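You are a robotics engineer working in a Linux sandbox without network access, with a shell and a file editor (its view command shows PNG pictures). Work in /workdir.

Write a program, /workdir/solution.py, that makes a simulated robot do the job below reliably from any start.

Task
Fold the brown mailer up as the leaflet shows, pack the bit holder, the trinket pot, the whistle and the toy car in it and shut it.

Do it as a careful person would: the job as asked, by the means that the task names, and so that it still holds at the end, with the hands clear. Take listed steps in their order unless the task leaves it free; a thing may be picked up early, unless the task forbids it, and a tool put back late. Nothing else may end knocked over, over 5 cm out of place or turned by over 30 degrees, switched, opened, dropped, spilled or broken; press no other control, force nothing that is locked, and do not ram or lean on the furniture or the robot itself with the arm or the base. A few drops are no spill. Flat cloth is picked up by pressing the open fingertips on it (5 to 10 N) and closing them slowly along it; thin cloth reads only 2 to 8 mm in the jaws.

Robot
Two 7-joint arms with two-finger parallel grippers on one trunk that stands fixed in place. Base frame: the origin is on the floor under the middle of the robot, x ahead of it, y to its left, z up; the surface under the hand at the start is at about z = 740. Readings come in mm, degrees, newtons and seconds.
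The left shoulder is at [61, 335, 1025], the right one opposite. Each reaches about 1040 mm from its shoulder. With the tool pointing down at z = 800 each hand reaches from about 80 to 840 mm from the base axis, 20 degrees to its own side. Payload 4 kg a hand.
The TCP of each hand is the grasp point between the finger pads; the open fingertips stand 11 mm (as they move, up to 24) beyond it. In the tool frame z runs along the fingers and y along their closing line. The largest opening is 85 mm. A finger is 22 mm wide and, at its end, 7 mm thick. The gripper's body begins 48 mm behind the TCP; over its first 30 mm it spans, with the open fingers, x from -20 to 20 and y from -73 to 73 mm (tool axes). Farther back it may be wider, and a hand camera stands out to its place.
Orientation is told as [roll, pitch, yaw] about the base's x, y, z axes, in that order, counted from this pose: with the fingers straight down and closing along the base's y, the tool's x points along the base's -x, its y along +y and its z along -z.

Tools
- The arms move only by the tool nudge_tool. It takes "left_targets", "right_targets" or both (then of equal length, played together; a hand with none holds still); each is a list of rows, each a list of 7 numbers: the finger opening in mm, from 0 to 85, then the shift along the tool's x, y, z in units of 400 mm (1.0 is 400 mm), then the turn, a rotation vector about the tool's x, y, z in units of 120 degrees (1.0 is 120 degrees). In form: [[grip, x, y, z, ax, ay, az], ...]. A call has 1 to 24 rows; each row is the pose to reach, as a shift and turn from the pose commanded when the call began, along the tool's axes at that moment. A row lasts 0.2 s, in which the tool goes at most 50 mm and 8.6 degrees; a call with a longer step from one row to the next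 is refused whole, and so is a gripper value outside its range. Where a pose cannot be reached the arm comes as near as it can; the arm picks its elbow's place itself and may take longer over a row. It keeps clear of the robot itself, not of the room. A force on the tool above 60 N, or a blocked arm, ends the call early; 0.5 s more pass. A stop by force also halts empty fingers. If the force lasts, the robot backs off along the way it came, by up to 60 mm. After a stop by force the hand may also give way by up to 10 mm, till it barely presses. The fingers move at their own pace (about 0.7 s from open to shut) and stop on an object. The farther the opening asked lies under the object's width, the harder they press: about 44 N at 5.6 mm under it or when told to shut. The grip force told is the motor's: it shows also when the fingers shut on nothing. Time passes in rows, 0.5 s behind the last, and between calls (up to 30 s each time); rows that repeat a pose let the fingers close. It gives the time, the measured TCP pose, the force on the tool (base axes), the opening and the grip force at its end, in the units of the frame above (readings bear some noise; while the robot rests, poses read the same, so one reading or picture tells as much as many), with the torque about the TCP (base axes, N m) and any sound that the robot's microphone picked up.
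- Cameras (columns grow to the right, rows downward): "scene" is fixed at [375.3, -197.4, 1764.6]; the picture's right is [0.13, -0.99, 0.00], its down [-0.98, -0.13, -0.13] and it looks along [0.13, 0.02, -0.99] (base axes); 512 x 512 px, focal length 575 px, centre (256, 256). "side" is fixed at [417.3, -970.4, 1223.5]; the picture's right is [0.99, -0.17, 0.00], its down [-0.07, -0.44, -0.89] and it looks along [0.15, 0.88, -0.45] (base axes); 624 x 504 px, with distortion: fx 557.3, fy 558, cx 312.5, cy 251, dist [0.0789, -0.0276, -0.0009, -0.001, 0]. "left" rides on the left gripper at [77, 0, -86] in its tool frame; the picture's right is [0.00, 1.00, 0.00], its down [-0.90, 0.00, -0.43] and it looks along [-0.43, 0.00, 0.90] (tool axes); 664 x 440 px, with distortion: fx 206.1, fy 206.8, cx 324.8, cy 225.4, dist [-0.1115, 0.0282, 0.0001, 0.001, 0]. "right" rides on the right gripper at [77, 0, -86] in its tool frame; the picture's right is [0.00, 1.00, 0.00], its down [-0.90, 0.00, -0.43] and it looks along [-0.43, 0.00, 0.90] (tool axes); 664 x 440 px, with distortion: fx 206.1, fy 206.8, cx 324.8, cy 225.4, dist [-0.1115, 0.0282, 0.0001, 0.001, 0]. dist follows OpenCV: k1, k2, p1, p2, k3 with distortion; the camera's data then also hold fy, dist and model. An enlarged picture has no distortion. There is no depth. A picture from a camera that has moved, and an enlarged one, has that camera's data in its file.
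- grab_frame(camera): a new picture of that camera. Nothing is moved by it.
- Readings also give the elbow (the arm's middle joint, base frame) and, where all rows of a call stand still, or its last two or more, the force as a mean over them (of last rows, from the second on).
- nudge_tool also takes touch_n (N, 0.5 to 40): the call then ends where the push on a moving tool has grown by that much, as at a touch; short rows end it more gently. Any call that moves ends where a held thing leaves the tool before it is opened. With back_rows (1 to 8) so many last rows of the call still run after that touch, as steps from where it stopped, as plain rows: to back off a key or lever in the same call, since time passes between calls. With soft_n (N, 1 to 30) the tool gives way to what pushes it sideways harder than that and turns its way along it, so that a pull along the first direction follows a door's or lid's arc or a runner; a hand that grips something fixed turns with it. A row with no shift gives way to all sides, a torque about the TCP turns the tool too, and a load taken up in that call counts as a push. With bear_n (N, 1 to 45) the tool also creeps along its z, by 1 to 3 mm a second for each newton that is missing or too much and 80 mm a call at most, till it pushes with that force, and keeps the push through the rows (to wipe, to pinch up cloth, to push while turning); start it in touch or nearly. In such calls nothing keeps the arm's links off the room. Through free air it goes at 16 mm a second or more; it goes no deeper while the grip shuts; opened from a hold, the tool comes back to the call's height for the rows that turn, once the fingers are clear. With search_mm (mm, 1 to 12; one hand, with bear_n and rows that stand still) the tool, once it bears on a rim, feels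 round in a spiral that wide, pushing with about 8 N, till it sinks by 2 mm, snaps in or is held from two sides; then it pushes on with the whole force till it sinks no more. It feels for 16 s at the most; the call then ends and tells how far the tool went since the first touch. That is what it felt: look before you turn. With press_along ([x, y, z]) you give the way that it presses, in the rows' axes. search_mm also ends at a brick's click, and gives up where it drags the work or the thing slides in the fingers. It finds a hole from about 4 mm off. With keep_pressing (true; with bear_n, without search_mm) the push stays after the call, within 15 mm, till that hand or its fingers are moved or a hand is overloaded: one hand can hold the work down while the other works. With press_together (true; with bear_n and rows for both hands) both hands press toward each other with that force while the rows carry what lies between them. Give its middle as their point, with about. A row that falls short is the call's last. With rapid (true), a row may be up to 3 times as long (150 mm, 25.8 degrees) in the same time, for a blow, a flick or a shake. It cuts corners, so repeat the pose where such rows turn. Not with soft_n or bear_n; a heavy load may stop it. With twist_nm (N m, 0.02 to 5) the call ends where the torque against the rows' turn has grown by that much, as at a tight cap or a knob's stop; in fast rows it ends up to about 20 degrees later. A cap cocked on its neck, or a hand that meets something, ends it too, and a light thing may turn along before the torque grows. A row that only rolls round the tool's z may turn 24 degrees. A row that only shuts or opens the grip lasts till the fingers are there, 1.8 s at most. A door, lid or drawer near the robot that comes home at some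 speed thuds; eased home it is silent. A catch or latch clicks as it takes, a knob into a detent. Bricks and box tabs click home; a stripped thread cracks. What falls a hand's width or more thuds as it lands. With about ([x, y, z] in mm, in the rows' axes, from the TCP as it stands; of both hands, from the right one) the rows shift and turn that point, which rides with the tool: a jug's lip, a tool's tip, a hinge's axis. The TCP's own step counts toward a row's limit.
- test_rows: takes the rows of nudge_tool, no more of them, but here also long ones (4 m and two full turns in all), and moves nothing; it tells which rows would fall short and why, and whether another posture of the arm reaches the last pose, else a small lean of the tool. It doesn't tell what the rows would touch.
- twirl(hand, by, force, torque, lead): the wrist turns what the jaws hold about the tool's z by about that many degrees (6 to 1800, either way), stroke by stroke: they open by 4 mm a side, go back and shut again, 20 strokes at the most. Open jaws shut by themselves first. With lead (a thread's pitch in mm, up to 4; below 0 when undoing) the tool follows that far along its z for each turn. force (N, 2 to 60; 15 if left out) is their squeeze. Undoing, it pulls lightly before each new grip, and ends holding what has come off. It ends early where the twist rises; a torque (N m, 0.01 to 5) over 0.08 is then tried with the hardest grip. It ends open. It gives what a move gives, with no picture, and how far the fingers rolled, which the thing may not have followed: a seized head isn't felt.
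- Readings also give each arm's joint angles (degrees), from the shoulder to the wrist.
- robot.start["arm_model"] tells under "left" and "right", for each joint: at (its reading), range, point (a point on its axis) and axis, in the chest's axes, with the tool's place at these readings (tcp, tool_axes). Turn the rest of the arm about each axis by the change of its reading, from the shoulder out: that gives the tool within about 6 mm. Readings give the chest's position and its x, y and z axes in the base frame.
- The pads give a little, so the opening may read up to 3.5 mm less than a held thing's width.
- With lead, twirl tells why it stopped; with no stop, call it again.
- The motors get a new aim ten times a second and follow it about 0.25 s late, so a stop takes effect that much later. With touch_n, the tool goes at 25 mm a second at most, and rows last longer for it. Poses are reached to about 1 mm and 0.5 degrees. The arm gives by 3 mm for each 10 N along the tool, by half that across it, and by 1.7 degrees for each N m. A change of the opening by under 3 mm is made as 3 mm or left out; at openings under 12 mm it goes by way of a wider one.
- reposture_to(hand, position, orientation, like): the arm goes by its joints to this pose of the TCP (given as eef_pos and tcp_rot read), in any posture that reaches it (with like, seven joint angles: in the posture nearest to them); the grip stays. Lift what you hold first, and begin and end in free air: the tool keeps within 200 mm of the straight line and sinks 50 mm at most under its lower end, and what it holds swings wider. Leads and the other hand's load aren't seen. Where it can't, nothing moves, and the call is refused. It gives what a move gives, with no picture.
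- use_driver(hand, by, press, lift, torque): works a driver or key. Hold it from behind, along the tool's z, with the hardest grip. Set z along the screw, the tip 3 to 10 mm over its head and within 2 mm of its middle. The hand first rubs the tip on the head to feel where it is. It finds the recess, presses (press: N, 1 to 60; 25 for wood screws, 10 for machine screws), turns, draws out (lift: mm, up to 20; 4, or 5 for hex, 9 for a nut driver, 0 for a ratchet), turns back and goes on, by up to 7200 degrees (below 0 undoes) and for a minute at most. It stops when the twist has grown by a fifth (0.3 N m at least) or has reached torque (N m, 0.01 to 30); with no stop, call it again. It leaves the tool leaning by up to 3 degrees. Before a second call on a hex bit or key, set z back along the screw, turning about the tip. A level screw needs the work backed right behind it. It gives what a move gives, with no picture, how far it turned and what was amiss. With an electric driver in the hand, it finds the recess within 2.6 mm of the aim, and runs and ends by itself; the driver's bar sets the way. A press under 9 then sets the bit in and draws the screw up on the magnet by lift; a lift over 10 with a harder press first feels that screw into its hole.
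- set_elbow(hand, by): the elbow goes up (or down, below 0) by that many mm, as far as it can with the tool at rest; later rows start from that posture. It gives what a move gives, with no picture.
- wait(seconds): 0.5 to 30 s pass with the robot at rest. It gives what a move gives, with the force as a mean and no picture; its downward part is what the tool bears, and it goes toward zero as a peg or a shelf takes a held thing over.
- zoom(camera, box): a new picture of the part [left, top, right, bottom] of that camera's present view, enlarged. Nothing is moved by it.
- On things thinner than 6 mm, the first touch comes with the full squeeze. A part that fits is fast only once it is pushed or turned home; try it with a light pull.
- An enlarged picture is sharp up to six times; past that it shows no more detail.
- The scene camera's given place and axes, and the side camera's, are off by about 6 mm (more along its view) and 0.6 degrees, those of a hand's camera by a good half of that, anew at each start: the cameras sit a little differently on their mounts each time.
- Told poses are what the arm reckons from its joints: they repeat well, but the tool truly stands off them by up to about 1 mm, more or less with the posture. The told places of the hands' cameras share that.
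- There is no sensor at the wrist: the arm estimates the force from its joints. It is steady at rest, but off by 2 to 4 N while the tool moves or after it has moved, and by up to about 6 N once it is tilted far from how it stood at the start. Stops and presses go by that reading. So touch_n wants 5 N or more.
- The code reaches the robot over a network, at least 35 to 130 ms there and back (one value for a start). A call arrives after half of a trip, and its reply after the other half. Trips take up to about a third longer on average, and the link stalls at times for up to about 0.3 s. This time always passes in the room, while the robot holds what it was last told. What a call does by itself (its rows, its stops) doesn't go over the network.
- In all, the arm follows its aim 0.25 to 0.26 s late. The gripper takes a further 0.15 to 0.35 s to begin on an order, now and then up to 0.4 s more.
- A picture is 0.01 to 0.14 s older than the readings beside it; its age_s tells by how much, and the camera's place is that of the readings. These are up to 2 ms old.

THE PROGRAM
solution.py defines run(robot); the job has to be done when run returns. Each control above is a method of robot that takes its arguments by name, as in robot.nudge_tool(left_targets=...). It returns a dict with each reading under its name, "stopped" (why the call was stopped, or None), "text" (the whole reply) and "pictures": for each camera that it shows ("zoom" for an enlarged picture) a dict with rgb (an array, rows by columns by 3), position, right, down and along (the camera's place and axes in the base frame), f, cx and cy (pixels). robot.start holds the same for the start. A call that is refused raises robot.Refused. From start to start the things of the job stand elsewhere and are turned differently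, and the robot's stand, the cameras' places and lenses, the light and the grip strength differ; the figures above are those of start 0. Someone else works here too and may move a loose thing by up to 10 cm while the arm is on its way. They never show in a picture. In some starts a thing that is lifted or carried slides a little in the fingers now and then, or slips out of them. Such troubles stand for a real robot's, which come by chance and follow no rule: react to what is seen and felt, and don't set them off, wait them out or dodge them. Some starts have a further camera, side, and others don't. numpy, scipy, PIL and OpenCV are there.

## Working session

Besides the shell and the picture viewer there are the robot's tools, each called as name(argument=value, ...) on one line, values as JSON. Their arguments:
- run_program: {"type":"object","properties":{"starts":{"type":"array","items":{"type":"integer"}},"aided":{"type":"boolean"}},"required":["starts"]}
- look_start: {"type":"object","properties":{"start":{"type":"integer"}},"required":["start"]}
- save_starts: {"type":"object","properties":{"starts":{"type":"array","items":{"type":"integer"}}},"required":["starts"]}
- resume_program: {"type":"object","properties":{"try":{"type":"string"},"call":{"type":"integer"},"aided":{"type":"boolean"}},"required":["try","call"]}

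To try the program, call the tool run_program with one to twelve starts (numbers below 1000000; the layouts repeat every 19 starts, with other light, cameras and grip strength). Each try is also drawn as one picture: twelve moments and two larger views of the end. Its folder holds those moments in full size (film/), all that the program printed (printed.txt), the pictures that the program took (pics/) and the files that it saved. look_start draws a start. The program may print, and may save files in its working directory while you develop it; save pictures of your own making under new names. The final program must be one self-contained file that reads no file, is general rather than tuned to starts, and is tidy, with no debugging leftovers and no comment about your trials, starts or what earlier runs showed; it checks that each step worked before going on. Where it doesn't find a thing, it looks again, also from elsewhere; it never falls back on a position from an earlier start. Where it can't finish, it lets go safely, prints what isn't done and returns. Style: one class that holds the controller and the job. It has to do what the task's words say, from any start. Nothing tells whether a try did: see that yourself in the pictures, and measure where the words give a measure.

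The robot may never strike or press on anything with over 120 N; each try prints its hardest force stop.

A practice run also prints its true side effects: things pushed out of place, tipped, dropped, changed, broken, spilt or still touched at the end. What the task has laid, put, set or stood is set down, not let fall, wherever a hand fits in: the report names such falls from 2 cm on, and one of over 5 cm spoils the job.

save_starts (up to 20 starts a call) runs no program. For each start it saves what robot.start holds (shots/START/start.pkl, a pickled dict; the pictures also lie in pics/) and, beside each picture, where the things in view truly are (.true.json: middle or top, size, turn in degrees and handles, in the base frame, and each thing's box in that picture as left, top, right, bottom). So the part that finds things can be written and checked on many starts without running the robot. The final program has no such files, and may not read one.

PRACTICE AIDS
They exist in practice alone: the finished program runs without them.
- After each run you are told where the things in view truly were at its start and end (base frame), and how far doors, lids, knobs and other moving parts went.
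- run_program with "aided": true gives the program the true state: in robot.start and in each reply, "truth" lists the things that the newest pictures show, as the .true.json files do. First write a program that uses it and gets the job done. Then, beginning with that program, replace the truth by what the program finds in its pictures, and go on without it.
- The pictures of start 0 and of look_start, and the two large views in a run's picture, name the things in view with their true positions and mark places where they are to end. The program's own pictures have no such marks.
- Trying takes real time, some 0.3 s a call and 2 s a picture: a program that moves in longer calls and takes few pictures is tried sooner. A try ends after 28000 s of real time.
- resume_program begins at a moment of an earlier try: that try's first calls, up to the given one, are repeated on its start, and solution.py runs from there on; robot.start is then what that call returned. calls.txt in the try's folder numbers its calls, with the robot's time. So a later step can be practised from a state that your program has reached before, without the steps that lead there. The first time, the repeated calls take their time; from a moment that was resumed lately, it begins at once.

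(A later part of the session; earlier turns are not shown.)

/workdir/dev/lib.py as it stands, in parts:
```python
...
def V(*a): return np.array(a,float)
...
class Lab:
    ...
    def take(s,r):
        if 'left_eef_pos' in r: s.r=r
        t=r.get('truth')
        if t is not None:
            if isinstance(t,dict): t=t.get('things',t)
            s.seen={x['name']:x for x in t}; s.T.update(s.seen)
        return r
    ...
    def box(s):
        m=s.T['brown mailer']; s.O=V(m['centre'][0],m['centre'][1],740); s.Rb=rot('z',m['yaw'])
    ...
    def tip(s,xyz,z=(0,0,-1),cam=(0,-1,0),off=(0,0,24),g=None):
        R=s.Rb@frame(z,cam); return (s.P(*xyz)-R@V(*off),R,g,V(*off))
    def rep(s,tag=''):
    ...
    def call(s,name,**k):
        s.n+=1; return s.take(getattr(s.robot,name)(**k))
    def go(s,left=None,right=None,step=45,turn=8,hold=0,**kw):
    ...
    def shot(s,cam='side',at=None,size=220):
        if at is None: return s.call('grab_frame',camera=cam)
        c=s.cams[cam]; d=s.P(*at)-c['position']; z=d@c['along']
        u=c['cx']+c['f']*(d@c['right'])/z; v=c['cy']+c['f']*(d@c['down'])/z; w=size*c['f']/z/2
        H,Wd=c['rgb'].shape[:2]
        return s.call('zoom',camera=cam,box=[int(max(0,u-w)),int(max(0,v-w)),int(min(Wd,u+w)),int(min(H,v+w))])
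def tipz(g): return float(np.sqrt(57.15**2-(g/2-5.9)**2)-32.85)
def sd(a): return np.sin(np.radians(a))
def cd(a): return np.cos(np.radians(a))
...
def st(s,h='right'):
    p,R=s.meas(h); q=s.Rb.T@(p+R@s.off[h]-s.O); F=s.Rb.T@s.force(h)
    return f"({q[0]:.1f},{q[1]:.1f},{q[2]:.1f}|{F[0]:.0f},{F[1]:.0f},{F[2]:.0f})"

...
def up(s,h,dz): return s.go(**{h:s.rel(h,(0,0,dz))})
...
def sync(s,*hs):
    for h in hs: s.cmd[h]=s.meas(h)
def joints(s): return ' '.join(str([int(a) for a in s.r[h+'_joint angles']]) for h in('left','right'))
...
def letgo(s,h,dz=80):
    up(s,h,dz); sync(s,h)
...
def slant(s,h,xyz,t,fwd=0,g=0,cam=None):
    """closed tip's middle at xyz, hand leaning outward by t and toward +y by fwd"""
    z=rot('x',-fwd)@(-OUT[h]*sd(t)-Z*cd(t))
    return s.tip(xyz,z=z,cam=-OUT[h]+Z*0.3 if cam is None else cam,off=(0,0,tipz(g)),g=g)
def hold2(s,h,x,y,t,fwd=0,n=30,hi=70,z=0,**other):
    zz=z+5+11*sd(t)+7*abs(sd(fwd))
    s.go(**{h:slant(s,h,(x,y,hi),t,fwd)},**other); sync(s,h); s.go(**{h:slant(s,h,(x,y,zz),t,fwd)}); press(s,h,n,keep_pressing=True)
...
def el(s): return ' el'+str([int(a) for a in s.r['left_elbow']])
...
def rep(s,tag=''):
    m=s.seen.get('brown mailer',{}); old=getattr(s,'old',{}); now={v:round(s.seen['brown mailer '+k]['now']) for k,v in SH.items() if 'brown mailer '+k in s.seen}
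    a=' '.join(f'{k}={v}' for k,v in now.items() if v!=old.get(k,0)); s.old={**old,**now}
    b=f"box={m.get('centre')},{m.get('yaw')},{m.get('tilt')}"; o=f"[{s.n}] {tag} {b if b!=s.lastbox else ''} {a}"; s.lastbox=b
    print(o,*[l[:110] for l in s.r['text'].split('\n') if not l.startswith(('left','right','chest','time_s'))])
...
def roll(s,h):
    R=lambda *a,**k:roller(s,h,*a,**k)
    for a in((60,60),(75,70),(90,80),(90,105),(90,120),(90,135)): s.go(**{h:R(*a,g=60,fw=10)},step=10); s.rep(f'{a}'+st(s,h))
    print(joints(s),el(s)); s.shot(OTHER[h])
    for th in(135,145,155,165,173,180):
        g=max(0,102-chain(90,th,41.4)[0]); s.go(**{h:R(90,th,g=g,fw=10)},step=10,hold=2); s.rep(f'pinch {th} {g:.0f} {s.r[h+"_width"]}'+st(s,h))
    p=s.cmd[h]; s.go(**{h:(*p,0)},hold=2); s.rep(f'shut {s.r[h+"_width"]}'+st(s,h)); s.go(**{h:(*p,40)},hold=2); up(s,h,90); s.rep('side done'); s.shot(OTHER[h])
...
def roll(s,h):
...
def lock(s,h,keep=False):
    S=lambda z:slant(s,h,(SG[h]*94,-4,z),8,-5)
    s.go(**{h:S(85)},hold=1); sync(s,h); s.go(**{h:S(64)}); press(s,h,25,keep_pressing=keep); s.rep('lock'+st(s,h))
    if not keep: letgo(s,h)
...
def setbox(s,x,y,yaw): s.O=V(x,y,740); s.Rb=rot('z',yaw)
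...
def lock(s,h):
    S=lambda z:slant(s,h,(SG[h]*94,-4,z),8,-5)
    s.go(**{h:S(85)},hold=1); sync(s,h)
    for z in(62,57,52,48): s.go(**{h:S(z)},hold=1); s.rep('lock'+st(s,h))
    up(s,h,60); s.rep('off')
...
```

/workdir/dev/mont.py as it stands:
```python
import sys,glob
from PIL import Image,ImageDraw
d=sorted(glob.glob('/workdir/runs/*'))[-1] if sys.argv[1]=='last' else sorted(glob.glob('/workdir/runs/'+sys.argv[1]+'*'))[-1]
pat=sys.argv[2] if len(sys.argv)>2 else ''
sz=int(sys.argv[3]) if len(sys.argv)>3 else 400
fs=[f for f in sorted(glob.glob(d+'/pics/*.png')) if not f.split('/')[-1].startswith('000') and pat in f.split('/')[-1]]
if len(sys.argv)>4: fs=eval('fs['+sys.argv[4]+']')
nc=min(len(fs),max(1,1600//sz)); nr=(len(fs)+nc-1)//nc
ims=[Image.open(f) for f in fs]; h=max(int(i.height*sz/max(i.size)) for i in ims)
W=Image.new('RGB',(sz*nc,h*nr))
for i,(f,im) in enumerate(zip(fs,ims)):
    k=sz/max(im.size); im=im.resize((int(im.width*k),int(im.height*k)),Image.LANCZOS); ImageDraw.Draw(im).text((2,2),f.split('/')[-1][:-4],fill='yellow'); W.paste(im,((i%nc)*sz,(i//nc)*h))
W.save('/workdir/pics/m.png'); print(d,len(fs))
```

resume_program(try="032_start11", call=72, aided=true)

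```text
start 11: the program ran to its end; ended at 343 s after 89 calls; force stops 0; side effects: none; picture: runs/056_start11/film.png
truly, at the start (base frame, mm): brown mailer middle [428.0, -128.0, 741.0], turned -88.0 degrees; bit holder middle [482.0, 169.0, 753.0], turned -90.0 degrees; brown mailer inside top [432.0, -128.0, 743.0], turned -88.0 degrees; trinket pot middle [580.0, 148.0, 753.0], turned -83.0 degrees; whistle middle [531.0, 188.0, 752.0], turned -98.0 degrees; toy car middle [641.0, 170.0, 754.0], turned -87.0 degrees; order tray middle [556.0, 170.0, 746.0], turned -93.0 degrees; brown mailer right back ear middle [522.0, -246.0, 741.0], turned to 0.0 degrees (shut 90.0, open 0.0); brown mailer right outer wall middle [433.0, -255.0, 741.0], turned to 0.0 degrees (shut 90.0, open 0.0); brown mailer right wall top middle [435.0, -287.0, 741.0], turned to 0.0 degrees (shut 90.0, open 0.0); brown mailer back wall middle [518.0, -124.0, 741.0], turned to -0.0 degrees (shut 90.0, open 0.0); brown mailer right inner wall middle [436.0, -319.0, 741.0], turned to 0.0 degrees (shut 90.0, open 0.0); brown mailer right lid wing middle [613.0, -228.0, 741.0], turned to 0.0 degrees (shut 90.0, open 0.0); brown mailer left inner wall middle [419.0, 64.0, 741.0], turned to 0.0 degrees (shut 90.0, open 0.0); brown mailer lid middle [607.0, -120.0, 741.0], turned to -0.0 degrees (shut 90.0, open 0.0); brown mailer right front ear middle [344.0, -254.0, 741.0], turned to 0.0 degrees (shut 90.0, open 0.0)
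truly, at the end (base frame, mm): brown mailer middle [525.0, -169.0, 741.0], turned -82.0 degrees; bit holder middle [482.0, 169.0, 753.0], turned -90.0 degrees; brown mailer inside top [529.0, -169.0, 743.0], turned -82.0 degrees; trinket pot middle [580.0, 148.0, 753.0], turned -83.0 degrees; whistle middle [531.0, 188.0, 752.0], turned -98.0 degrees; toy car middle [641.0, 170.0, 754.0], turned -87.0 degrees; brown mailer right inner wall middle [540.0, -283.0, 806.0], turned to 70.3 degrees (shut 90.0, open 0.0); brown mailer left inner wall middle [511.0, -64.0, 804.0], turned to 64.7 degrees (shut 90.0, open 0.0); brown mailer right wall top middle [543.0, -307.0, 788.0], turned to 30.5 degrees (shut 90.0, open 0.0); brown mailer right front ear middle [497.0, -276.0, 774.0], turned to 75.3 degrees (shut 90.0, open 0.0); brown mailer right back ear middle [581.0, -265.0, 775.0], turned to 73.8 degrees (shut 90.0, open 0.0); brown mailer left wall top middle [507.0, -37.0, 791.0], turned to 43.7 degrees (shut 90.0, open 0.0); brown mailer right outer wall middle [540.0, -286.0, 763.0], turned to 47.2 degrees (shut 90.0, open 0.0); brown mailer right lid wing middle [644.0, -263.0, 851.0], turned to 1.1 degrees (shut 90.0, open 0.0); brown mailer left lid wing middle [616.0, -48.0, 851.0], turned to 0.3 degrees (shut 90.0, open 0.0); brown mailer left front ear middle [470.0, -75.0, 774.0], turned to 77.3 degrees (shut 90.0, open 0.0)
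truly, parts that move: brown mailer right back ear turns from 90 (shut) to 0 (open) degrees: 0 at the start, 0 to 109.2 on the way, 73.8 at the end; brown mailer right outer wall turns from 90 (shut) to 0 (open) degrees: 0 at the start, 0 to 98.3 on the way, 47.2 at the end; brown mailer right wall top turns from 90 (shut) to 0 (open) degrees: 0 at the start, 0 to 60.7 on the way, 30.5 at the end; brown mailer back wall turns from 90 (shut) to 0 (open) degrees: -0 at the start, -0 to 83 on the way, 75.1 at the end; brown mailer right inner wall turns from 90 (shut) to 0 (open) degrees: 0 at the start, 0 to 120.6 on the way, 70.3 at the end; brown mailer right lid wing turns from 90 (shut) to 0 (open) degrees: 0 at the start, 0 to 1.1 on the way, 1.1 at the end; brown mailer left inner wall turns from 90 (shut) to 0 (open) degrees: 0 at the start, 0 to 110.4 on the way, 64.7 at the end; brown mailer lid turns from 90 (shut) to 0 (open) degrees: -0 at the start, -14.2 to -0 on the way, -14.2 at the end
, 45, 72]  el[240, 77, 1309]
[42] off  LFe=83 Lo=51 Lt=43 Li=32
[44] over 76.5 0.5(-91.8,-3.9,48.9|-2,0,3)  LBe=90 LFe=90 Lo=90 Lt=67 Li=46
[72, 58, 52, 78, -43, 56, -23] [-7, 41, -22, 97, 20, 45, 72]  el[175, -13, 1239]
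[45] low 32.0 0.4(-85.8,-3.5,12.2|0,-1,2)  LBe=89 LFe=89 Lo=89 Lt=86 Li=73 Ro=33
[47] pinch 12.8 0.7(-94.5,-3.8,10.4|1,1,-1) box=[523.0, -171.0, 742.0],-83.0,0 LBe=90 LFe=90 Lo=90 Lt=70 Li=107 Ro=35
[48] g5 9.3 17.9(-95.9,-3.8,10.5|1,-0,1)  Li=110
[49] down 9.3 17.5(-95.9,-3.7,10.3|-0,-1,4) box=[523.0, -171.0, 741.0],-83.0,0 
[50] down 9.3 17.4(-95.9,-3.7,10.3|-1,-2,8)  
[51] down 9.3 17.1(-95.9,-3.7,10.3|-2,-3,11)  
[53] rolled box=[523.0, -171.0, 742.0],-83.0,0 Lt=69 Li=109
[55] lock(-93.4,-4.7,63.3|-1,-3,5) box=[524.0, -171.0, 741.0],-83.0,0 LBe=83 LFe=83 Lo=52 Lt=48 Li=69
[56] lock(-91.8,-4.6,62.8|-1,-3,9)  LBe=86 Lo=54 Li=70 Ro=34
[57] lock(-90.6,-4.4,62.4|-3,-4,16)  LBe=88 LFe=84 Lo=55
[58] lock(-90.3,-4.4,62.1|-3,-5,21)  RBe=75 Ro=32
[59] off box=[524.0, -171.0, 742.0],-83.0,0 LFe=83 Li=65 Ro=33
[68] ridge(91.3,-3.8,62.8|2,-8,31) box=[524.0, -171.0, 741.0],-83.0,0 LBe=86 RBe=105 LFe=82 RFe=106 Lo=57 Lt=36 Li=76 Ro=94 Rt=60 Ri=29
[55, 47, 26, 82, -29, 47, 62] [-12, 37, -22, 103, 8, 36, 85]  el[238, 78, 1310]
[70] off  LBe=87 RBe=78 LFe=83 RFe=78 Li=77 Ro=52 Rt=32 Ri=31
[72] over 76.2 0.4(91.3,-4.7,48.1|-1,-0,2)  LBe=86 RBe=96 RFe=95 Lt=37 Ro=91 Rt=58 Ri=56
[55, 47, 26, 81, -29, 47, 61] [14, 35, 8, 110, -12, 24, 10]  el[238, 77, 1309]
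[73] low 32.6 1.4(84.3,-3.5,13.6|-2,1,5)  RBe=89 LFe=82 RFe=89 Lo=56 Lt=38 Ro=89 Rt=54 Ri=100
[75] pinch 12.8 1.5(93.8,-4.1,10.8|-1,1,-0) box=[525.0, -171.0, 742.0],-83.0,0 LBe=84 RBe=90 LFe=83 RFe=90 Lt=39 Ro=90 Rt=55 Ri=120
[76] g5 9.3 13.4(95.3,-3.4,11.0|2,2,2)  Rt=59 Ri=121
[77] down 9.3 13.5(95.4,-3.5,9.7|2,1,4) box=[525.0, -171.0, 741.0],-83.0,0 Lo=55 Rt=60 Ri=120
[78] down 9.3 13.1(95.5,-3.4,9.7|2,1,6)  
[79] down 9.3 13.4(95.5,-3.4,9.7|2,-0,10)  Lt=40
[81] rolled box=[525.0, -171.0, 742.0],-83.0,0 RBe=82 RFe=82 Ro=52 Rt=33 Ri=70
[83] lock(93.4,-4.4,64.0|-0,1,7) box=[525.0, -171.0, 741.0],-83.0,0 LBe=83 RBe=81 RFe=81 Lo=54 Lt=42 Li=76 Ro=46 Rt=37 Ri=83
[84] lock(93.2,-4.3,63.5|-2,-3,16)  Rt=36 Ri=84
[85] lock(92.1,-4.5,63.0|-2,-5,24)  RBe=83 RFe=83 Ro=47 Rt=32 Ri=88
[86] lock(90.3,-4.4,62.4|-4,-6,31)  RBe=86 RFe=86 Lt=43 Ro=49 Rt=30 Ri=90
[87] off box=[525.0, -171.0, 742.0],-83.0,0 LBe=84 LFe=84 RFe=82 Lt=44 Li=75 Ri=70
[88] free box=[525.0, -169.0, 741.0],-82.0,0 RBe=74 LFe=77 RFe=75 Li=65 Ro=47
```

```bash
cd /workdir; head -32 runs/056_start11/printed.txt | cut -c1-220
```

```text
repose [55, 39, 37, 80, -24, 68, 67] [-23, 42, -36, 95, -1, 49, 93]  el[220, 109, 1345] 5.0
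[54, 40, 38, 88, -25, 60, 72] [-17, 50, -29, 98, 5, 36, 90]  el[226, 107, 1340]
[9] edge(-218.9,1.2,0.2|-15,-1,5) lifted(-180.1,0.2,49.0|-4,-2,1) box=[522.0, -171.0, 741.0],-83.0,0 B=72 F=74 LBe=71 RBe=74 LFe=76 RFe=75 Lo=1 Lt=12 Li=60
[10] free  Lo=0 Lt=1 Li=27
[11] under(-155.9,0.2,56.4|-4,-1,-1)  Lo=29 Lt=9 Li=47
[19, 41, -3, 104, -53, 29, 107] [-17, 50, -29, 98, 5, 36, 90]  el[326, 242, 1338]
[12] raised(-54.4,0.9,73.4|-4,-1,2)  B=68 F=72 LBe=106 LFe=109 Lo=96 Lt=14 Li=59
[50, 49, 21, 72, -28, 55, 61] [-17, 50, -29, 98, 5, 36, 90]  el[268, 84, 1295]
[14] open  lid=-14 Lt=1 Li=32
[43, 53, 10, 81, -39, 37, 74] [-21, 37, -22, 90, 18, 55, 89]  el[308, 99, 1275]
[23] edge(220.6,1.0,0.0|13,4,1) lifted(179.6,0.3,49.8|1,-0,1) box=[523.0, -172.0, 741.0],-83.0,0 LBe=71 LFe=76 Lo=52 Ro=2 Rt=14 Ri=60
[24] free  Ro=0 Rt=1 Ri=27
[25] under(155.9,-0.5,55.3|4,1,3) box=[524.0, -172.0, 741.0],-83.0,0 Ro=32 Rt=9 Ri=48
[43, 53, 10, 81, -39, 37, 74] [-40, 55, -39, 86, 4, 55, 106]  el[308, 99, 1275]
[26] raised(55.5,-0.6,72.4|3,1,4)  F=71 RBe=109 RFe=113 Ro=97 Rt=15 Ri=58
[43, 53, 10, 81, -39, 37, 74] [-13, 41, -28, 96, 12, 46, 79]  el[308, 99, 1275]
[28] open  B=65 F=67 Rt=1 Ri=31
[34] earpress 73(104.0,-0.5,62.0|1,0,5) box=[523.0, -172.0, 741.0],-83.0,0 RBe=74 RFe=76 Rw=1 Ro=53
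[35] earpress 79(104.1,0.2,60.2|-1,-1,4)  B=71 F=74
[36] earpress 85(104.0,0.0,57.6|0,-0,7)  B=77 F=80 Ro=43
[37] earpress 91(103.8,0.2,54.5|-1,-1,10) box=[523.0, -172.0, 742.0],-83.0,0 B=83 F=85 Ro=32
[40] ridge(-91.0,-3.3,61.7|-7,-4,19) box=[524.0, -173.0, 741.0],-83.0,0 LBe=93 RBe=76 LFe=94 RFe=78 Lo=91 Lt=78 Li=33 Ro=34
[55, 47, 25, 82, -28, 46, 61] [-7, 41, -22, 97, 20, 45, 72]  el[240, 77, 1309]
[42] off  LFe=83 Lo=51 Lt=43 Li=32
[44] over 76.5 0.5(-91.8,-3.9,48.9|-2,0,3)  LBe=90 LFe=90 Lo=90 Lt=67 Li=46
[72, 58, 52, 78, -43, 56, -23] [-7, 41, -22, 97, 20, 45, 72]  el[175, -13, 1239]
[45] low 32.0 0.4(-85.8,-3.5,12.2|0,-1,2)  LBe=89 LFe=89 Lo=89 Lt=86 Li=73 Ro=33
[47] pinch 12.8 0.7(-94.5,-3.8,10.4|1,1,-1) box=[523.0, -171.0, 742.0],-83.0,0 LBe=90 LFe=90 Lo=90 Lt=70 Li=107 Ro=35
[48] g5 9.3 17.9(-95.9,-3.8,10.5|1,-0,1)  Li=110
[49] down 9.3 17.5(-95.9,-3.7,10.3|-0,-1,4) box=[523.0, -171.0, 741.0],-83.0,0 
[50] down 9.3 17.4(-95.9,-3.7,10.3|-1,-2,8)  
[51] down 9.3 17.1(-95.9,-3.7,10.3|-2,-3,11)  
```

```bash
cd /workdir; cat >> dev/lib.py <<'E'
def pinch(s,h,gs=(9,5),z=10.5,fw=10):
    def S(x,z,g): return s.tip((SG[h]*(x+g/2),-4,z),z=V(0,sd(fw),-cd(fw)),cam=BACK,off=(0,0,tipz(g)),g=g)
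    w=lambda:f' {s.r[h+"_width"]} {s.r[h+"_gripper_force"]}'+st(s,h)
    s.go(**{h:[S(x,z,100-x) for x,z in((72,22),(75,26),(78,28),(81,27),(84,26))]},step=1.5,hold=2); s.rep('pinch'+w())
    for x,z in((86,23),(88,20),(89.5,17),(91,14),(92.5,11),(94,8)): s.go(**{h:S(x,z,16)},step=0.8); s.rep(f'sweep'+w())
    s.go(**{h:S(82,8,36)},hold=2); up(s,h,75); s.rep('rolled')
E
cat > dev/e12.py <<'E'
def run(robot):
    s=Lab(robot); setbox(s,523.5,-172,-83); s.show=''; h='left'; s.cams=s.call('grab_frame',camera='side')['pictures']
    pinch(s,h); lock(s,h)
E
cat dev/lib.py dev/e12.py > solution.py
```

```text
(no output)
```

resume_program(try="056_start11", call=117, aided=true)

```text
start 11: the program ran to its end; ended at 289 s after 12 calls; force stops 0; side effects: order box left side is still touched; order box left inner is still touched; order box right dust is still touched; picture: runs/057_start11/film.png
truly, at the start (base frame, mm): brown mailer middle [428.0, -128.0, 741.0], turned -88.0 degrees; bit holder middle [482.0, 169.0, 753.0], turned -90.0 degrees; brown mailer inside top [432.0, -128.0, 743.0], turned -88.0 degrees; trinket pot middle [580.0, 148.0, 753.0], turned -83.0 degrees; whistle middle [531.0, 188.0, 752.0], turned -98.0 degrees; toy car middle [641.0, 170.0, 754.0], turned -87.0 degrees; order tray middle [556.0, 170.0, 746.0], turned -93.0 degrees; brown mailer right back ear middle [522.0, -246.0, 741.0], turned to 0.0 degrees (shut 90.0, open 0.0); brown mailer right outer wall middle [433.0, -255.0, 741.0], turned to 0.0 degrees (shut 90.0, open 0.0); brown mailer right wall top middle [435.0, -287.0, 741.0], turned to 0.0 degrees (shut 90.0, open 0.0); brown mailer back wall middle [518.0, -124.0, 741.0], turned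 to -0.0 degrees (shut 90.0, open 0.0); brown mailer right inner wall middle [436.0, -319.0, 741.0], turned to 0.0 degrees (shut 90.0, open 0.0); brown mailer right lid wing middle [613.0, -228.0, 741.0], turned to 0.0 degrees (shut 90.0, open 0.0); brown mailer left inner wall middle [419.0, 64.0, 741.0], turned to 0.0 degrees (shut 90.0, open 0.0); brown mailer lid middle [607.0, -120.0, 741.0], turned to -0.0 degrees (shut 90.0, open 0.0); brown mailer right front ear middle [344.0, -254.0, 741.0], turned to 0.0 degrees (shut 90.0, open 0.0)
truly, at the end (base frame, mm): brown mailer middle [493.0, -151.0, 776.0], turned -121.0 degrees; bit holder middle [482.0, 169.0, 753.0], turned -90.0 degrees; brown mailer inside top [496.0, -153.0, 778.0], turned -121.0 degrees; trinket pot middle [580.0, 148.0, 753.0], turned -83.0 degrees; whistle middle [531.0, 188.0, 752.0], turned -98.0 degrees; toy car middle [641.0, 170.0, 754.0], turned -87.0 degrees; brown mailer left front ear middle [502.0, -52.0, 816.0], turned to 89.4 degrees (shut 90.0, open 0.0); brown mailer left outer wall middle [535.0, -69.0, 822.0], turned to 89.2 degrees (shut 90.0, open 0.0); brown mailer left inner wall middle [529.0, -78.0, 822.0], turned to 99.4 degrees (shut 90.0, open 0.0); brown mailer left wall top middle [526.0, -73.0, 850.0], turned to 73.0 degrees (shut 90.0, open 0.0); brown mailer right lid wing middle [542.0, -296.0, 804.0], turned to -74.5 degrees (shut 90.0, open 0.0); brown mailer right back ear middle [465.0, -260.0, 794.0], turned to 73.6 degrees (shut 90.0, open 0.0); brown mailer left back ear middle [564.0, -92.0, 830.0], turned to 89.5 degrees (shut 90.0, open 0.0); brown mailer right outer wall middle [427.0, -255.0, 769.0], turned to 32.3 degrees (shut 90.0, open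 0.0); brown mailer right wall top middle [409.0, -279.0, 781.0], turned to 1.0 degrees (shut 90.0, open 0.0); brown mailer right inner wall middle [394.0, -294.0, 804.0], turned to 30.1 degrees (shut 90.0, open 0.0)
truly, parts that move: brown mailer right back ear turns from 90 (shut) to 0 (open) degrees: 0 at the start, 0 to 109.2 on the way, 73.6 at the end; brown mailer right outer wall turns from 90 (shut) to 0 (open) degrees: 0 at the start, 0 to 98.3 on the way, 32.3 at the end; brown mailer right wall top turns from 90 (shut) to 0 (open) degrees: 0 at the start, 0 to 14.7 on the way, 1 at the end; brown mailer back wall turns from 90 (shut) to 0 (open) degrees: -0 at the start, -0 to 83 on the way, 83 at the end; brown mailer right inner wall turns from 90 (shut) to 0 (open) degrees: 0 at the start, 0 to 60.2 on the way, 30.1 at the end; brown mailer right lid wing turns from 90 (shut) to 0 (open) degrees: 0 at the start, -74.5 to 1.1 on the way, -74.5 at the end; brown mailer left inner wall turns from 90 (shut) to 0 (open) degrees: 0 at the start, 0 to 99.4 on the way, 99.4 at the end; brown mailer lid turns from 90 (shut) to 0 (open) degrees: -0 at the start, -14.2 to -0 on the way, -14.2 at the end
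[2] pinch 19.2 8.7(-91.0,-3.7,26.1|2,-1,-0) box=[524.0, -171.0, 745.0],-83.0,2 LBe=89 RBe=77 LFe=89 RFe=78 Lo=89 Lt=83 Li=84 Ro=34 Rt=1 Ri=31
[3] sweep 19.2 8.2(-92.2,-3.8,23.1|3,-1,0) box=[524.0, -170.0, 744.0],-83.0,1 Lt=82 Li=85
[4] sweep 18.2 6.6(-93.2,-4.2,21.1|6,1,1) box=[523.0, -170.0, 742.0],-83.0,1 RBe=76 Lt=80 Li=88 Ro=33
[5] sweep 17.6 5.3(-94.3,-4.1,19.3|4,-1,4) box=[523.0, -169.0, 741.0],-83.0,0 RBe=75 RFe=77 Lt=79 Li=90 Ro=30
[6] sweep 17.6 5.6(-94.3,-4.1,19.3|6,-2,8)  Lt=78
[7] sweep 17.3 5.3(-94.3,-4.1,19.0|8,-1,11)  Li=91
[8] sweep 17.6 5.6(-94.0,-3.6,17.4|9,-1,11)  
[10] rolled box=[519.0, -146.0, 780.0],-85.0,22 RBe=74 RFe=75 Lo=88 Lt=71 Li=78 Ri=30
STOP 12 stopped in row 3 (left hand): the arm was blocked; the commanded pose is now the measured one [58, 48, 31, 80, -28, 50, 59] [-9, 39, -21, 100, 20, 48, 72]  el[233, 62, 1298]
```

```bash
cd /workdir; cat >> dev/lib.py <<'E'
def pinch(s,h,gs=(9,5),z=10.5,fw=10):
    def S(x,z,g): return s.tip((SG[h]*(x+g/2),-4,z),z=V(0,sd(fw),-cd(fw)),cam=BACK,off=(0,0,tipz(g)),g=g)
    w=lambda:f' {s.r[h+"_width"]} {s.r[h+"_gripper_force"]}'+st(s,h)
    s.go(**{h:[S(x,z,100-x) for x,z in((73,11),(76,11),(79,11),(82,11),(85,11),(88,11))]},step=1,hold=2); s.rep('pinch'+w())
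    for x,z in((89,10),(90,9),(91,8),(92,7),(93,6),(94,5)): s.go(**{h:S(x,z,12)},step=0.5); s.rep(f'sweep'+w())
    s.go(**{h:S(75,10,40)},hold=3); s.rep('open'); up(s,h,75); s.rep('rolled')
E
cat dev/lib.py dev/e12.py > solution.py
```

```text
(no output)
```

resume_program(try="056_start11", call=117, aided=true)

```text
start 11: the program ran to its end; ended at 291 s after 17 calls; force stops 0; side effects: order box right front ear is still touched; order box right back ear is still touched; picture: runs/058_start11/film.png
truly, at the start (base frame, mm): brown mailer middle [428.0, -128.0, 741.0], turned -88.0 degrees; bit holder middle [482.0, 169.0, 753.0], turned -90.0 degrees; brown mailer inside top [432.0, -128.0, 743.0], turned -88.0 degrees; trinket pot middle [580.0, 148.0, 753.0], turned -83.0 degrees; whistle middle [531.0, 188.0, 752.0], turned -98.0 degrees; toy car middle [641.0, 170.0, 754.0], turned -87.0 degrees; order tray middle [556.0, 170.0, 746.0], turned -93.0 degrees; brown mailer right back ear middle [522.0, -246.0, 741.0], turned to 0.0 degrees (shut 90.0, open 0.0); brown mailer right outer wall middle [433.0, -255.0, 741.0], turned to 0.0 degrees (shut 90.0, open 0.0); brown mailer right wall top middle [435.0, -287.0, 741.0], turned to 0.0 degrees (shut 90.0, open 0.0); brown mailer back wall middle [518.0, -124.0, 741.0], turned to -0.0 degrees (shut 90.0, open 0.0); brown mailer right inner wall middle [436.0, -319.0, 741.0], turned to 0.0 degrees (shut 90.0, open 0.0); brown mailer right lid wing middle [613.0, -228.0, 741.0], turned to 0.0 degrees (shut 90.0, open 0.0); brown mailer left inner wall middle [419.0, 64.0, 741.0], turned to 0.0 degrees (shut 90.0, open 0.0); brown mailer lid middle [607.0, -120.0, 741.0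], turned to -0.0 degrees (shut 90.0, open 0.0); brown mailer right front ear middle [344.0, -254.0, 741.0], turned to 0.0 degrees (shut 90.0, open 0.0)
truly, at the end (base frame, mm): brown mailer middle [524.0, -169.0, 741.0], turned -83.0 degrees; bit holder middle [482.0, 169.0, 753.0], turned -90.0 degrees; brown mailer inside top [528.0, -169.0, 743.0], turned -83.0 degrees; trinket pot middle [580.0, 148.0, 753.0], turned -83.0 degrees; whistle middle [531.0, 188.0, 752.0], turned -98.0 degrees; toy car middle [641.0, 170.0, 754.0], turned -87.0 degrees; brown mailer right back ear middle [574.0, -266.0, 772.0], turned to 75.3 degrees (shut 90.0, open 0.0); brown mailer right front ear middle [499.0, -274.0, 771.0], turned to 77.7 degrees (shut 90.0, open 0.0); brown mailer right outer wall middle [538.0, -292.0, 757.0], turned to 32.4 degrees (shut 90.0, open 0.0); brown mailer right wall top middle [542.0, -319.0, 775.0], turned to 1.3 degrees (shut 90.0, open 0.0); brown mailer right inner wall middle [543.0, -334.0, 802.0], turned to 30.6 degrees (shut 90.0, open 0.0); brown mailer left wall top middle [512.0, -75.0, 801.0], turned to 69.9 degrees (shut 90.0, open 0.0); brown mailer right lid wing middle [625.0, -266.0, 857.0], turned to 1.1 degrees (shut 90.0, open 0.0); brown mailer left lid wing middle [599.0, -51.0, 857.0], turned to 0.3 degrees (shut 90.0, open 0.0); brown mailer left inner wall middle [513.0, -80.0, 773.0], turned to 105.8 degrees (shut 90.0, open 0.0); brown mailer left outer wall middle [512.0, -72.0, 771.0], turned to 89.6 degrees (shut 90.0, open 0.0)
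truly, parts that move: brown mailer right back ear turns from 90 (shut) to 0 (open) degrees: 0 at the start, 0 to 76.1 on the way, 75.3 at the end; brown mailer right outer wall turns from 90 (shut) to 0 (open) degrees: 0 at the start, 0 to 33.2 on the way, 32.4 at the end; brown mailer right wall top turns from 90 (shut) to 0 (open) degrees: 0 at the start, 0 to 1.3 on the way, 1.3 at the end; brown mailer back wall turns from 90 (shut) to 0 (open) degrees: -0 at the start, -0 to -0 on the way, -0 at the end; brown mailer right inner wall turns from 90 (shut) to 0 (open) degrees: 0 at the start, 0 to 30.6 on the way, 30.6 at the end; brown mailer right lid wing turns from 90 (shut) to 0 (open) degrees: 0 at the start, 0 to 1.1 on the way, 1.1 at the end; brown mailer left inner wall turns from 90 (shut) to 0 (open) degrees: 0 at the start, 0 to 107 on the way, 105.8 at the end; brown mailer lid turns from 90 (shut) to 0 (open) degrees: -0 at the start, -0 to -0 on the way, -0 at the end
[2] pinch 13.4 5.0(-92.9,-3.9,11.4|2,-1,2) box=[524.0, -172.0, 741.0],-83.0,0 LBe=90 RBe=76 RFe=78 Rw=1 Lo=90 Lt=70 Li=105 Ro=33 Rt=1 Ri=31
[3] sweep 13.4 4.8(-92.9,-4.0,11.4|4,0,2)  
[4] sweep 13.1 4.2(-93.6,-3.9,11.2|5,-0,4)  
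[5] sweep 13.1 4.6(-93.7,-3.9,11.2|5,-0,5)  
[6] sweep 13.1 4.4(-93.7,-3.8,11.1|6,-1,6)  Li=106
[8] sweep 12.5 3.1(-96.5,-4.1,8.8|-0,-1,3) box=[523.0, -169.0, 741.0],-83.0,0 RBe=75 Li=107 Ro=32
[9] sweep 12.5 2.4(-96.3,-3.9,8.0|2,0,3)  
[10] open box=[523.0, -169.0, 742.0],-83.0,0 
[11] rolled  Li=106
[13] lock(-93.3,-3.7,63.4|-0,-1,3) box=[524.0, -169.0, 741.0],-83.0,0 
[14] lock(-93.0,-3.7,63.0|-3,-3,11)  
[15] lock(-92.3,-3.7,63.1|-3,-4,17)  Lt=69
[16] lock(-92.3,-3.7,63.0|-5,-6,24)  Lt=70
[17] off
```

```bash
cd /workdir; cat >> dev/lib.py <<'E'
def pinch(s,h,gs=(5,),z=12,fw=10):
    def S(x,z,g): return s.tip((SG[h]*(x+g/2),-4,z),z=V(0,sd(fw),-cd(fw)),cam=BACK,off=(0,0,tipz(g)),g=g)
    w=lambda:f' {s.r[h+"_width"]} {s.r[h+"_gripper_force"]}'+st(s,h)
    s.go(**{h:[S(x,z,100-x) for x in(73,76,79,82,85,88)]},step=1,hold=2); s.rep('pinch'+w())
    for g in gs: s.go(**{h:S(95-g/2,z,g)},hold=4); s.rep(f'g{g}'+w())
    for dz in(5,8,11,14,17): s.go(**{h:S(95-g/2,z-dz,g)},hold=1); s.rep(f'down'+w())
    s.go(**{h:S(95-g/2,z-6,g)}); s.go(**{h:S(75,z-5,40)},hold=3); s.rep('open'); up(s,h,75); s.rep('rolled')
E
cat dev/lib.py dev/e12.py > solution.py
```

```text
(no output)
```

resume_program(try="056_start11", call=117, aided=true)

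```text
start 11: the program ran to its end; ended at 293 s after 17 calls; force stops 0; side effects: order box right front ear is still touched; order box right back ear is still touched; picture: runs/059_start11/film.png
truly, at the start (base frame, mm): brown mailer middle [428.0, -128.0, 741.0], turned -88.0 degrees; bit holder middle [482.0, 169.0, 753.0], turned -90.0 degrees; brown mailer inside top [432.0, -128.0, 743.0], turned -88.0 degrees; trinket pot middle [580.0, 148.0, 753.0], turned -83.0 degrees; whistle middle [531.0, 188.0, 752.0], turned -98.0 degrees; toy car middle [641.0, 170.0, 754.0], turned -87.0 degrees; order tray middle [556.0, 170.0, 746.0], turned -93.0 degrees; brown mailer right back ear middle [522.0, -246.0, 741.0], turned to 0.0 degrees (shut 90.0, open 0.0); brown mailer right outer wall middle [433.0, -255.0, 741.0], turned to 0.0 degrees (shut 90.0, open 0.0); brown mailer right wall top middle [435.0, -287.0, 741.0], turned to 0.0 degrees (shut 90.0, open 0.0); brown mailer back wall middle [518.0, -124.0, 741.0], turned to -0.0 degrees (shut 90.0, open 0.0); brown mailer right inner wall middle [436.0, -319.0, 741.0], turned to 0.0 degrees (shut 90.0, open 0.0); brown mailer right lid wing middle [613.0, -228.0, 741.0], turned to 0.0 degrees (shut 90.0, open 0.0); brown mailer left inner wall middle [419.0, 64.0, 741.0], turned to 0.0 degrees (shut 90.0, open 0.0); brown mailer lid middle [607.0, -120.0, 741.0], turned to -0.0 degrees (shut 90.0, open 0.0); brown mailer right front ear middle [344.0, -254.0, 741.0], turned to 0.0 degrees (shut 90.0, open 0.0)
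truly, at the end (base frame, mm): brown mailer middle [524.0, -172.0, 742.0], turned -83.0 degrees; bit holder middle [482.0, 169.0, 753.0], turned -90.0 degrees; brown mailer inside top [528.0, -171.0, 743.0], turned -83.0 degrees; trinket pot middle [580.0, 148.0, 753.0], turned -83.0 degrees; whistle middle [531.0, 188.0, 752.0], turned -98.0 degrees; toy car middle [641.0, 170.0, 754.0], turned -87.0 degrees; brown mailer right back ear middle [573.0, -268.0, 771.0], turned to 75.1 degrees (shut 90.0, open 0.0); brown mailer right front ear middle [500.0, -276.0, 771.0], turned to 77.1 degrees (shut 90.0, open 0.0); brown mailer right outer wall middle [539.0, -295.0, 754.0], turned to 25.6 degrees (shut 90.0, open 0.0); brown mailer right wall top middle [542.0, -324.0, 768.0], turned to 1.3 degrees (shut 90.0, open 0.0); brown mailer right inner wall middle [544.0, -342.0, 794.0], turned to 30.6 degrees (shut 90.0, open 0.0); brown mailer left wall top middle [513.0, -77.0, 800.0], turned to 80.9 degrees (shut 90.0, open 0.0); brown mailer left lid wing middle [595.0, -54.0, 858.0], turned to 0.3 degrees (shut 90.0, open 0.0); brown mailer right lid wing middle [621.0, -269.0, 858.0], turned to 1.1 degrees (shut 90.0, open 0.0); brown mailer left inner wall middle [513.0, -81.0, 772.0], turned to 98.3 degrees (shut 90.0, open 0.0); brown mailer left outer wall middle [512.0, -74.0, 771.0], turned to 89.6 degrees (shut 90.0, open 0.0)
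truly, parts that move: brown mailer right back ear turns from 90 (shut) to 0 (open) degrees: 0 at the start, 0 to 76.1 on the way, 75.1 at the end; brown mailer right outer wall turns from 90 (shut) to 0 (open) degrees: 0 at the start, 0 to 33.2 on the way, 25.6 at the end; brown mailer right wall top turns from 90 (shut) to 0 (open) degrees: 0 at the start, 0 to 1.3 on the way, 1.3 at the end; brown mailer back wall turns from 90 (shut) to 0 (open) degrees: -0 at the start, -0 to -0 on the way, -0 at the end; brown mailer right inner wall turns from 90 (shut) to 0 (open) degrees: 0 at the start, 0 to 30.6 on the way, 30.6 at the end; brown mailer right lid wing turns from 90 (shut) to 0 (open) degrees: 0 at the start, 0 to 1.1 on the way, 1.1 at the end; brown mailer left inner wall turns from 90 (shut) to 0 (open) degrees: 0 at the start, 0 to 110.5 on the way, 98.3 at the end; brown mailer lid turns from 90 (shut) to 0 (open) degrees: -0 at the start, -0 to -0 on the way, -0 at the end
[2] pinch 14.4 5.1(-93.1,-3.7,12.2|3,-1,-1) box=[524.0, -172.0, 742.0],-83.0,0 LBe=90 RBe=76 RFe=78 Rw=1 Lo=90 Lt=71 Li=103 Ro=33 Rt=1 Ri=31
[3] g5 9.3 16.6(-95.5,-4.1,11.3|1,-1,0)  Lt=70 Li=110
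[4] down 9.3 16.8(-95.5,-4.1,11.2|-2,-3,8) box=[524.0, -172.0, 741.0],-83.0,0 
[5] down 9.3 16.2(-95.4,-4.0,11.2|-3,-4,11)  
[6] down 9.3 16.8(-95.4,-4.0,11.2|-4,-5,16)  
[7] down 9.3 16.9(-95.4,-4.0,11.0|-6,-7,21)  Lt=72 Li=108
[8] down 9.6 17.1(-95.5,-3.6,9.6|-6,-7,23)  Lt=80 Li=101
[10] open box=[524.0, -172.0, 742.0],-83.0,0 RBe=75 RFe=77 Lt=79 Li=100 Ro=27
[11] rolled  
[13] lock(-94.0,-4.0,62.1|-1,-1,2) box=[524.0, -172.0, 741.0],-83.0,0 Lt=80 Li=99 Ro=26
[14] lock(-93.2,-4.0,61.8|-1,-2,9)  
[15] lock(-93.0,-4.0,61.6|-3,-4,16)  
[16] lock(-92.9,-3.8,61.4|-5,-5,22)  Lt=81 Li=98
[17] off box=[524.0, -172.0, 742.0],-83.0,0
```

```bash
cd /workdir; cat >> dev/lib.py <<'E'
def call(s,name,**k):
    s.n+=1; r=s.take(getattr(s.robot,name)(**k))
    for l in r['text'].split('\n'):
        if l.startswith('heard'): print('   ',s.n,l)
    return r
Lab.call=call
def ridge(s,h):
    S=lambda x,z,t:slant(s,h,(SG[h]*x,-4,z),t,-5)
    s.go(**{h:[S(215,130,20),S(215,50,35)]},hold=1); sync(s,h)
    s.go(**{h:[S(180,42,35),S(155,44,35),S(137,57,35),S(117,65,35),S(99,68,35)]},step=12,turn=5); s.rep('up'+st(s,h)+st(s,OTHER[h]))
    s.go(**{h:[S(98,66,25),S(97,62,12),S(96,57,8),S(94,52,8),S(93,48,8)]},step=12,turn=5); s.rep('ridge'+st(s,h)); print(joints(s),el(s))
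    s.call('wait',seconds=2); s.go(**{h:[S(95,62,8),S(102,70,8),S(130,75,8),S(170,80,8)]},step=15); s.rep('off')
E
cat > dev/e12.py <<'E'
def run(robot):
    s=Lab(robot); setbox(s,524,-172,-83); s.show=''; s.cams=s.call('grab_frame',camera='side')['pictures']
    letgo(s,'right',70); s.go(right=slant(s,'right',(215,0,150),10)); s.shot('right'); s.box(); s.rep('free')
    hold2(s,'left',-94,-4,8,-5,n=25,hi=100,z=60); ridge(s,'right'); roll(s,'right'); lock(s,'right'); letgo(s,'left'); s.rep('free'); s.shot('side',(0,0,60),360)
E
cat dev/lib.py dev/e12.py > solution.py
```

```text
(no output)
```

resume_program(try="059_start11", call=134, aided=true)

```text
start 11: the program ran to its end; ended at 347 s after 33 calls; force stops 0; side effects: none; picture: runs/060_start11/film.png
truly, at the start (base frame, mm): brown mailer middle [428.0, -128.0, 741.0], turned -88.0 degrees; bit holder middle [482.0, 169.0, 753.0], turned -90.0 degrees; brown mailer inside top [432.0, -128.0, 743.0], turned -88.0 degrees; trinket pot middle [580.0, 148.0, 753.0], turned -83.0 degrees; whistle middle [531.0, 188.0, 752.0], turned -98.0 degrees; toy car middle [641.0, 170.0, 754.0], turned -87.0 degrees; order tray middle [556.0, 170.0, 746.0], turned -93.0 degrees; brown mailer right back ear middle [522.0, -246.0, 741.0], turned to 0.0 degrees (shut 90.0, open 0.0); brown mailer right outer wall middle [433.0, -255.0, 741.0], turned to 0.0 degrees (shut 90.0, open 0.0); brown mailer right wall top middle [435.0, -287.0, 741.0], turned to 0.0 degrees (shut 90.0, open 0.0); brown mailer back wall middle [518.0, -124.0, 741.0], turned to -0.0 degrees (shut 90.0, open 0.0); brown mailer right inner wall middle [436.0, -319.0, 741.0], turned to 0.0 degrees (shut 90.0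, open 0.0); brown mailer right lid wing middle [613.0, -228.0, 741.0], turned to 0.0 degrees (shut 90.0, open 0.0); brown mailer left inner wall middle [419.0, 64.0, 741.0], turned to 0.0 degrees (shut 90.0, open 0.0); brown mailer lid middle [607.0, -120.0, 741.0], turned to -0.0 degrees (shut 90.0, open 0.0); brown mailer right front ear middle [344.0, -254.0, 741.0], turned to 0.0 degrees (shut 90.0, open 0.0)
truly, at the end (base frame, mm): brown mailer middle [524.0, -172.0, 741.0], turned -83.0 degrees; bit holder middle [482.0, 169.0, 753.0], turned -90.0 degrees; brown mailer inside top [528.0, -171.0, 743.0], turned -83.0 degrees; trinket pot middle [580.0, 148.0, 753.0], turned -83.0 degrees; whistle middle [531.0, 188.0, 752.0], turned -98.0 degrees; toy car middle [641.0, 170.0, 754.0], turned -87.0 degrees; brown mailer right wall top middle [535.0, -266.0, 800.0], turned to 83.6 degrees (shut 90.0, open 0.0); brown mailer right lid wing middle [614.0, -270.0, 859.0], turned to 1.1 degrees (shut 90.0, open 0.0); brown mailer left wall top middle [513.0, -77.0, 800.0], turned to 82.6 degrees (shut 90.0, open 0.0); brown mailer left lid wing middle [589.0, -55.0, 859.0], turned to 0.3 degrees (shut 90.0, open 0.0); brown mailer right inner wall middle [534.0, -262.0, 772.0], turned to 95.6 degrees (shut 90.0, open 0.0); brown mailer right outer wall middle [535.0, -269.0, 771.0], turned to 89.5 degrees (shut 90.0, open 0.0); brown mailer right front ear middle [500.0, -270.0, 770.0], turned to 89.5 degrees (shut 90.0, open 0.0); brown mailer right back ear middle [569.0, -262.0, 770.0], turned to 89.5 degrees (shut 90.0, open 0.0); brown mailer left inner wall middle [513.0, -81.0, 772.0], turned to 96.6 degrees (shut 90.0, open 0.0); brown mailer left outer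 wall middle [512.0, -74.0, 771.0], turned to 89.6 degrees (shut 90.0, open 0.0)
truly, parts that move: brown mailer right back ear turns from 90 (shut) to 0 (open) degrees: 0 at the start, 0 to 89.7 on the way, 89.5 at the end; brown mailer right outer wall turns from 90 (shut) to 0 (open) degrees: 0 at the start, 0 to 90.1 on the way, 89.5 at the end; brown mailer right wall top turns from 90 (shut) to 0 (open) degrees: 0 at the start, 0 to 95 on the way, 83.6 at the end; brown mailer back wall turns from 90 (shut) to 0 (open) degrees: -0 at the start, -0 to 85.8 on the way, 85.8 at the end; brown mailer right inner wall turns from 90 (shut) to 0 (open) degrees: 0 at the start, 0 to 109.5 on the way, 95.6 at the end; brown mailer right lid wing turns from 90 (shut) to 0 (open) degrees: 0 at the start, 0 to 1.1 on the way, 1.1 at the end; brown mailer left inner wall turns from 90 (shut) to 0 (open) degrees: 0 at the start, 0 to 110.5 on the way, 96.6 at the end; brown mailer lid turns from 90 (shut) to 0 (open) degrees: -0 at the start, -14.1 to -0 on the way, -14.1 at the end
[4] free box=[523.0, -172.0, 741.0],-83.0,0 B=86 F=87 LBe=90 lid=-14 Rw=1 Lo=90 Lt=81 Li=98 Ri=31
[9] up(99.9,-3.6,71.4|1,1,8)(-92.8,-4.0,61.2|-7,-6,24) box=[524.0, -172.0, 741.0],-83.0,0 RBe=88 RFe=89 Lt=82 Li=97 Ro=82 Rt=8 Ri=55
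[10] ridge(95.7,-3.0,61.4|5,-6,27)  RFe=88 Ro=77 Rt=91 Ri=15
[55, 47, 25, 82, -28, 47, 61] [-12, 37, -21, 103, 9, 36, 84]  el[240, 77, 1307]
[12] off  RFe=84 Ro=50 Rt=51 Ri=31
[14] over 76.8 0.8(92.2,-4.1,49.8|1,-0,5)  RFe=88 Ro=77 Rt=64 Ri=54
[55, 47, 25, 82, -28, 47, 61] [13, 35, 8, 110, -11, 24, 9]  el[240, 77, 1307]
[15] low 32.0 0.5(86.5,-4.3,12.4|-1,2,2)  RBe=89 RFe=89 Ro=89 Rt=95 Ri=62
[16] pinch 15.4 7.8(93.5,-3.7,13.0|-4,2,3) box=[525.0, -173.0, 741.0],-83.0,0 RBe=90 RFe=90 Rt=72 Ri=101
[17] g5 9.3 11.0(96.6,-3.7,13.4|-1,0,4)  Lt=83 Ro=90 Rt=71 Ri=110
[18] down 9.3 10.6(96.6,-3.8,12.5|-0,-4,13)  Rt=76 Ri=104
    19 heard: click, click
[19] down 9.3 11.1(96.6,-3.6,11.7|-2,-5,16)  Rt=80 Ri=100 heard: click, click
[20] down 9.3 11.2(96.3,-3.0,9.5|-1,-3,16)  
[21] down 9.3 11.4(96.7,-2.6,6.3|-2,-2,16)  
[22] down 9.3 11.2(96.5,-2.5,4.8|-2,-2,19)  
[24] open box=[524.0, -173.0, 741.0],-84.0,0 Ri=99
[25] rolled box=[524.0, -174.0, 741.0],-84.0,0 
[27] lock(92.6,-4.2,62.3|1,-0,3) box=[525.0, -174.0, 741.0],-84.0,0 
[28] lock(92.7,-4.2,61.8|1,-4,11)  
[29] lock(92.4,-3.9,61.7|1,-7,21)  Rt=82 Ri=98
[30] lock(92.5,-3.9,61.5|0,-8,27)  Rt=84 Ri=96
[31] off  
[32] free box=[524.0, -172.0, 741.0],-83.0,0
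```

```bash
cd /workdir
python3 dev/mont.py last "" 700
```

```text
/workdir/runs/060_start11 3
```

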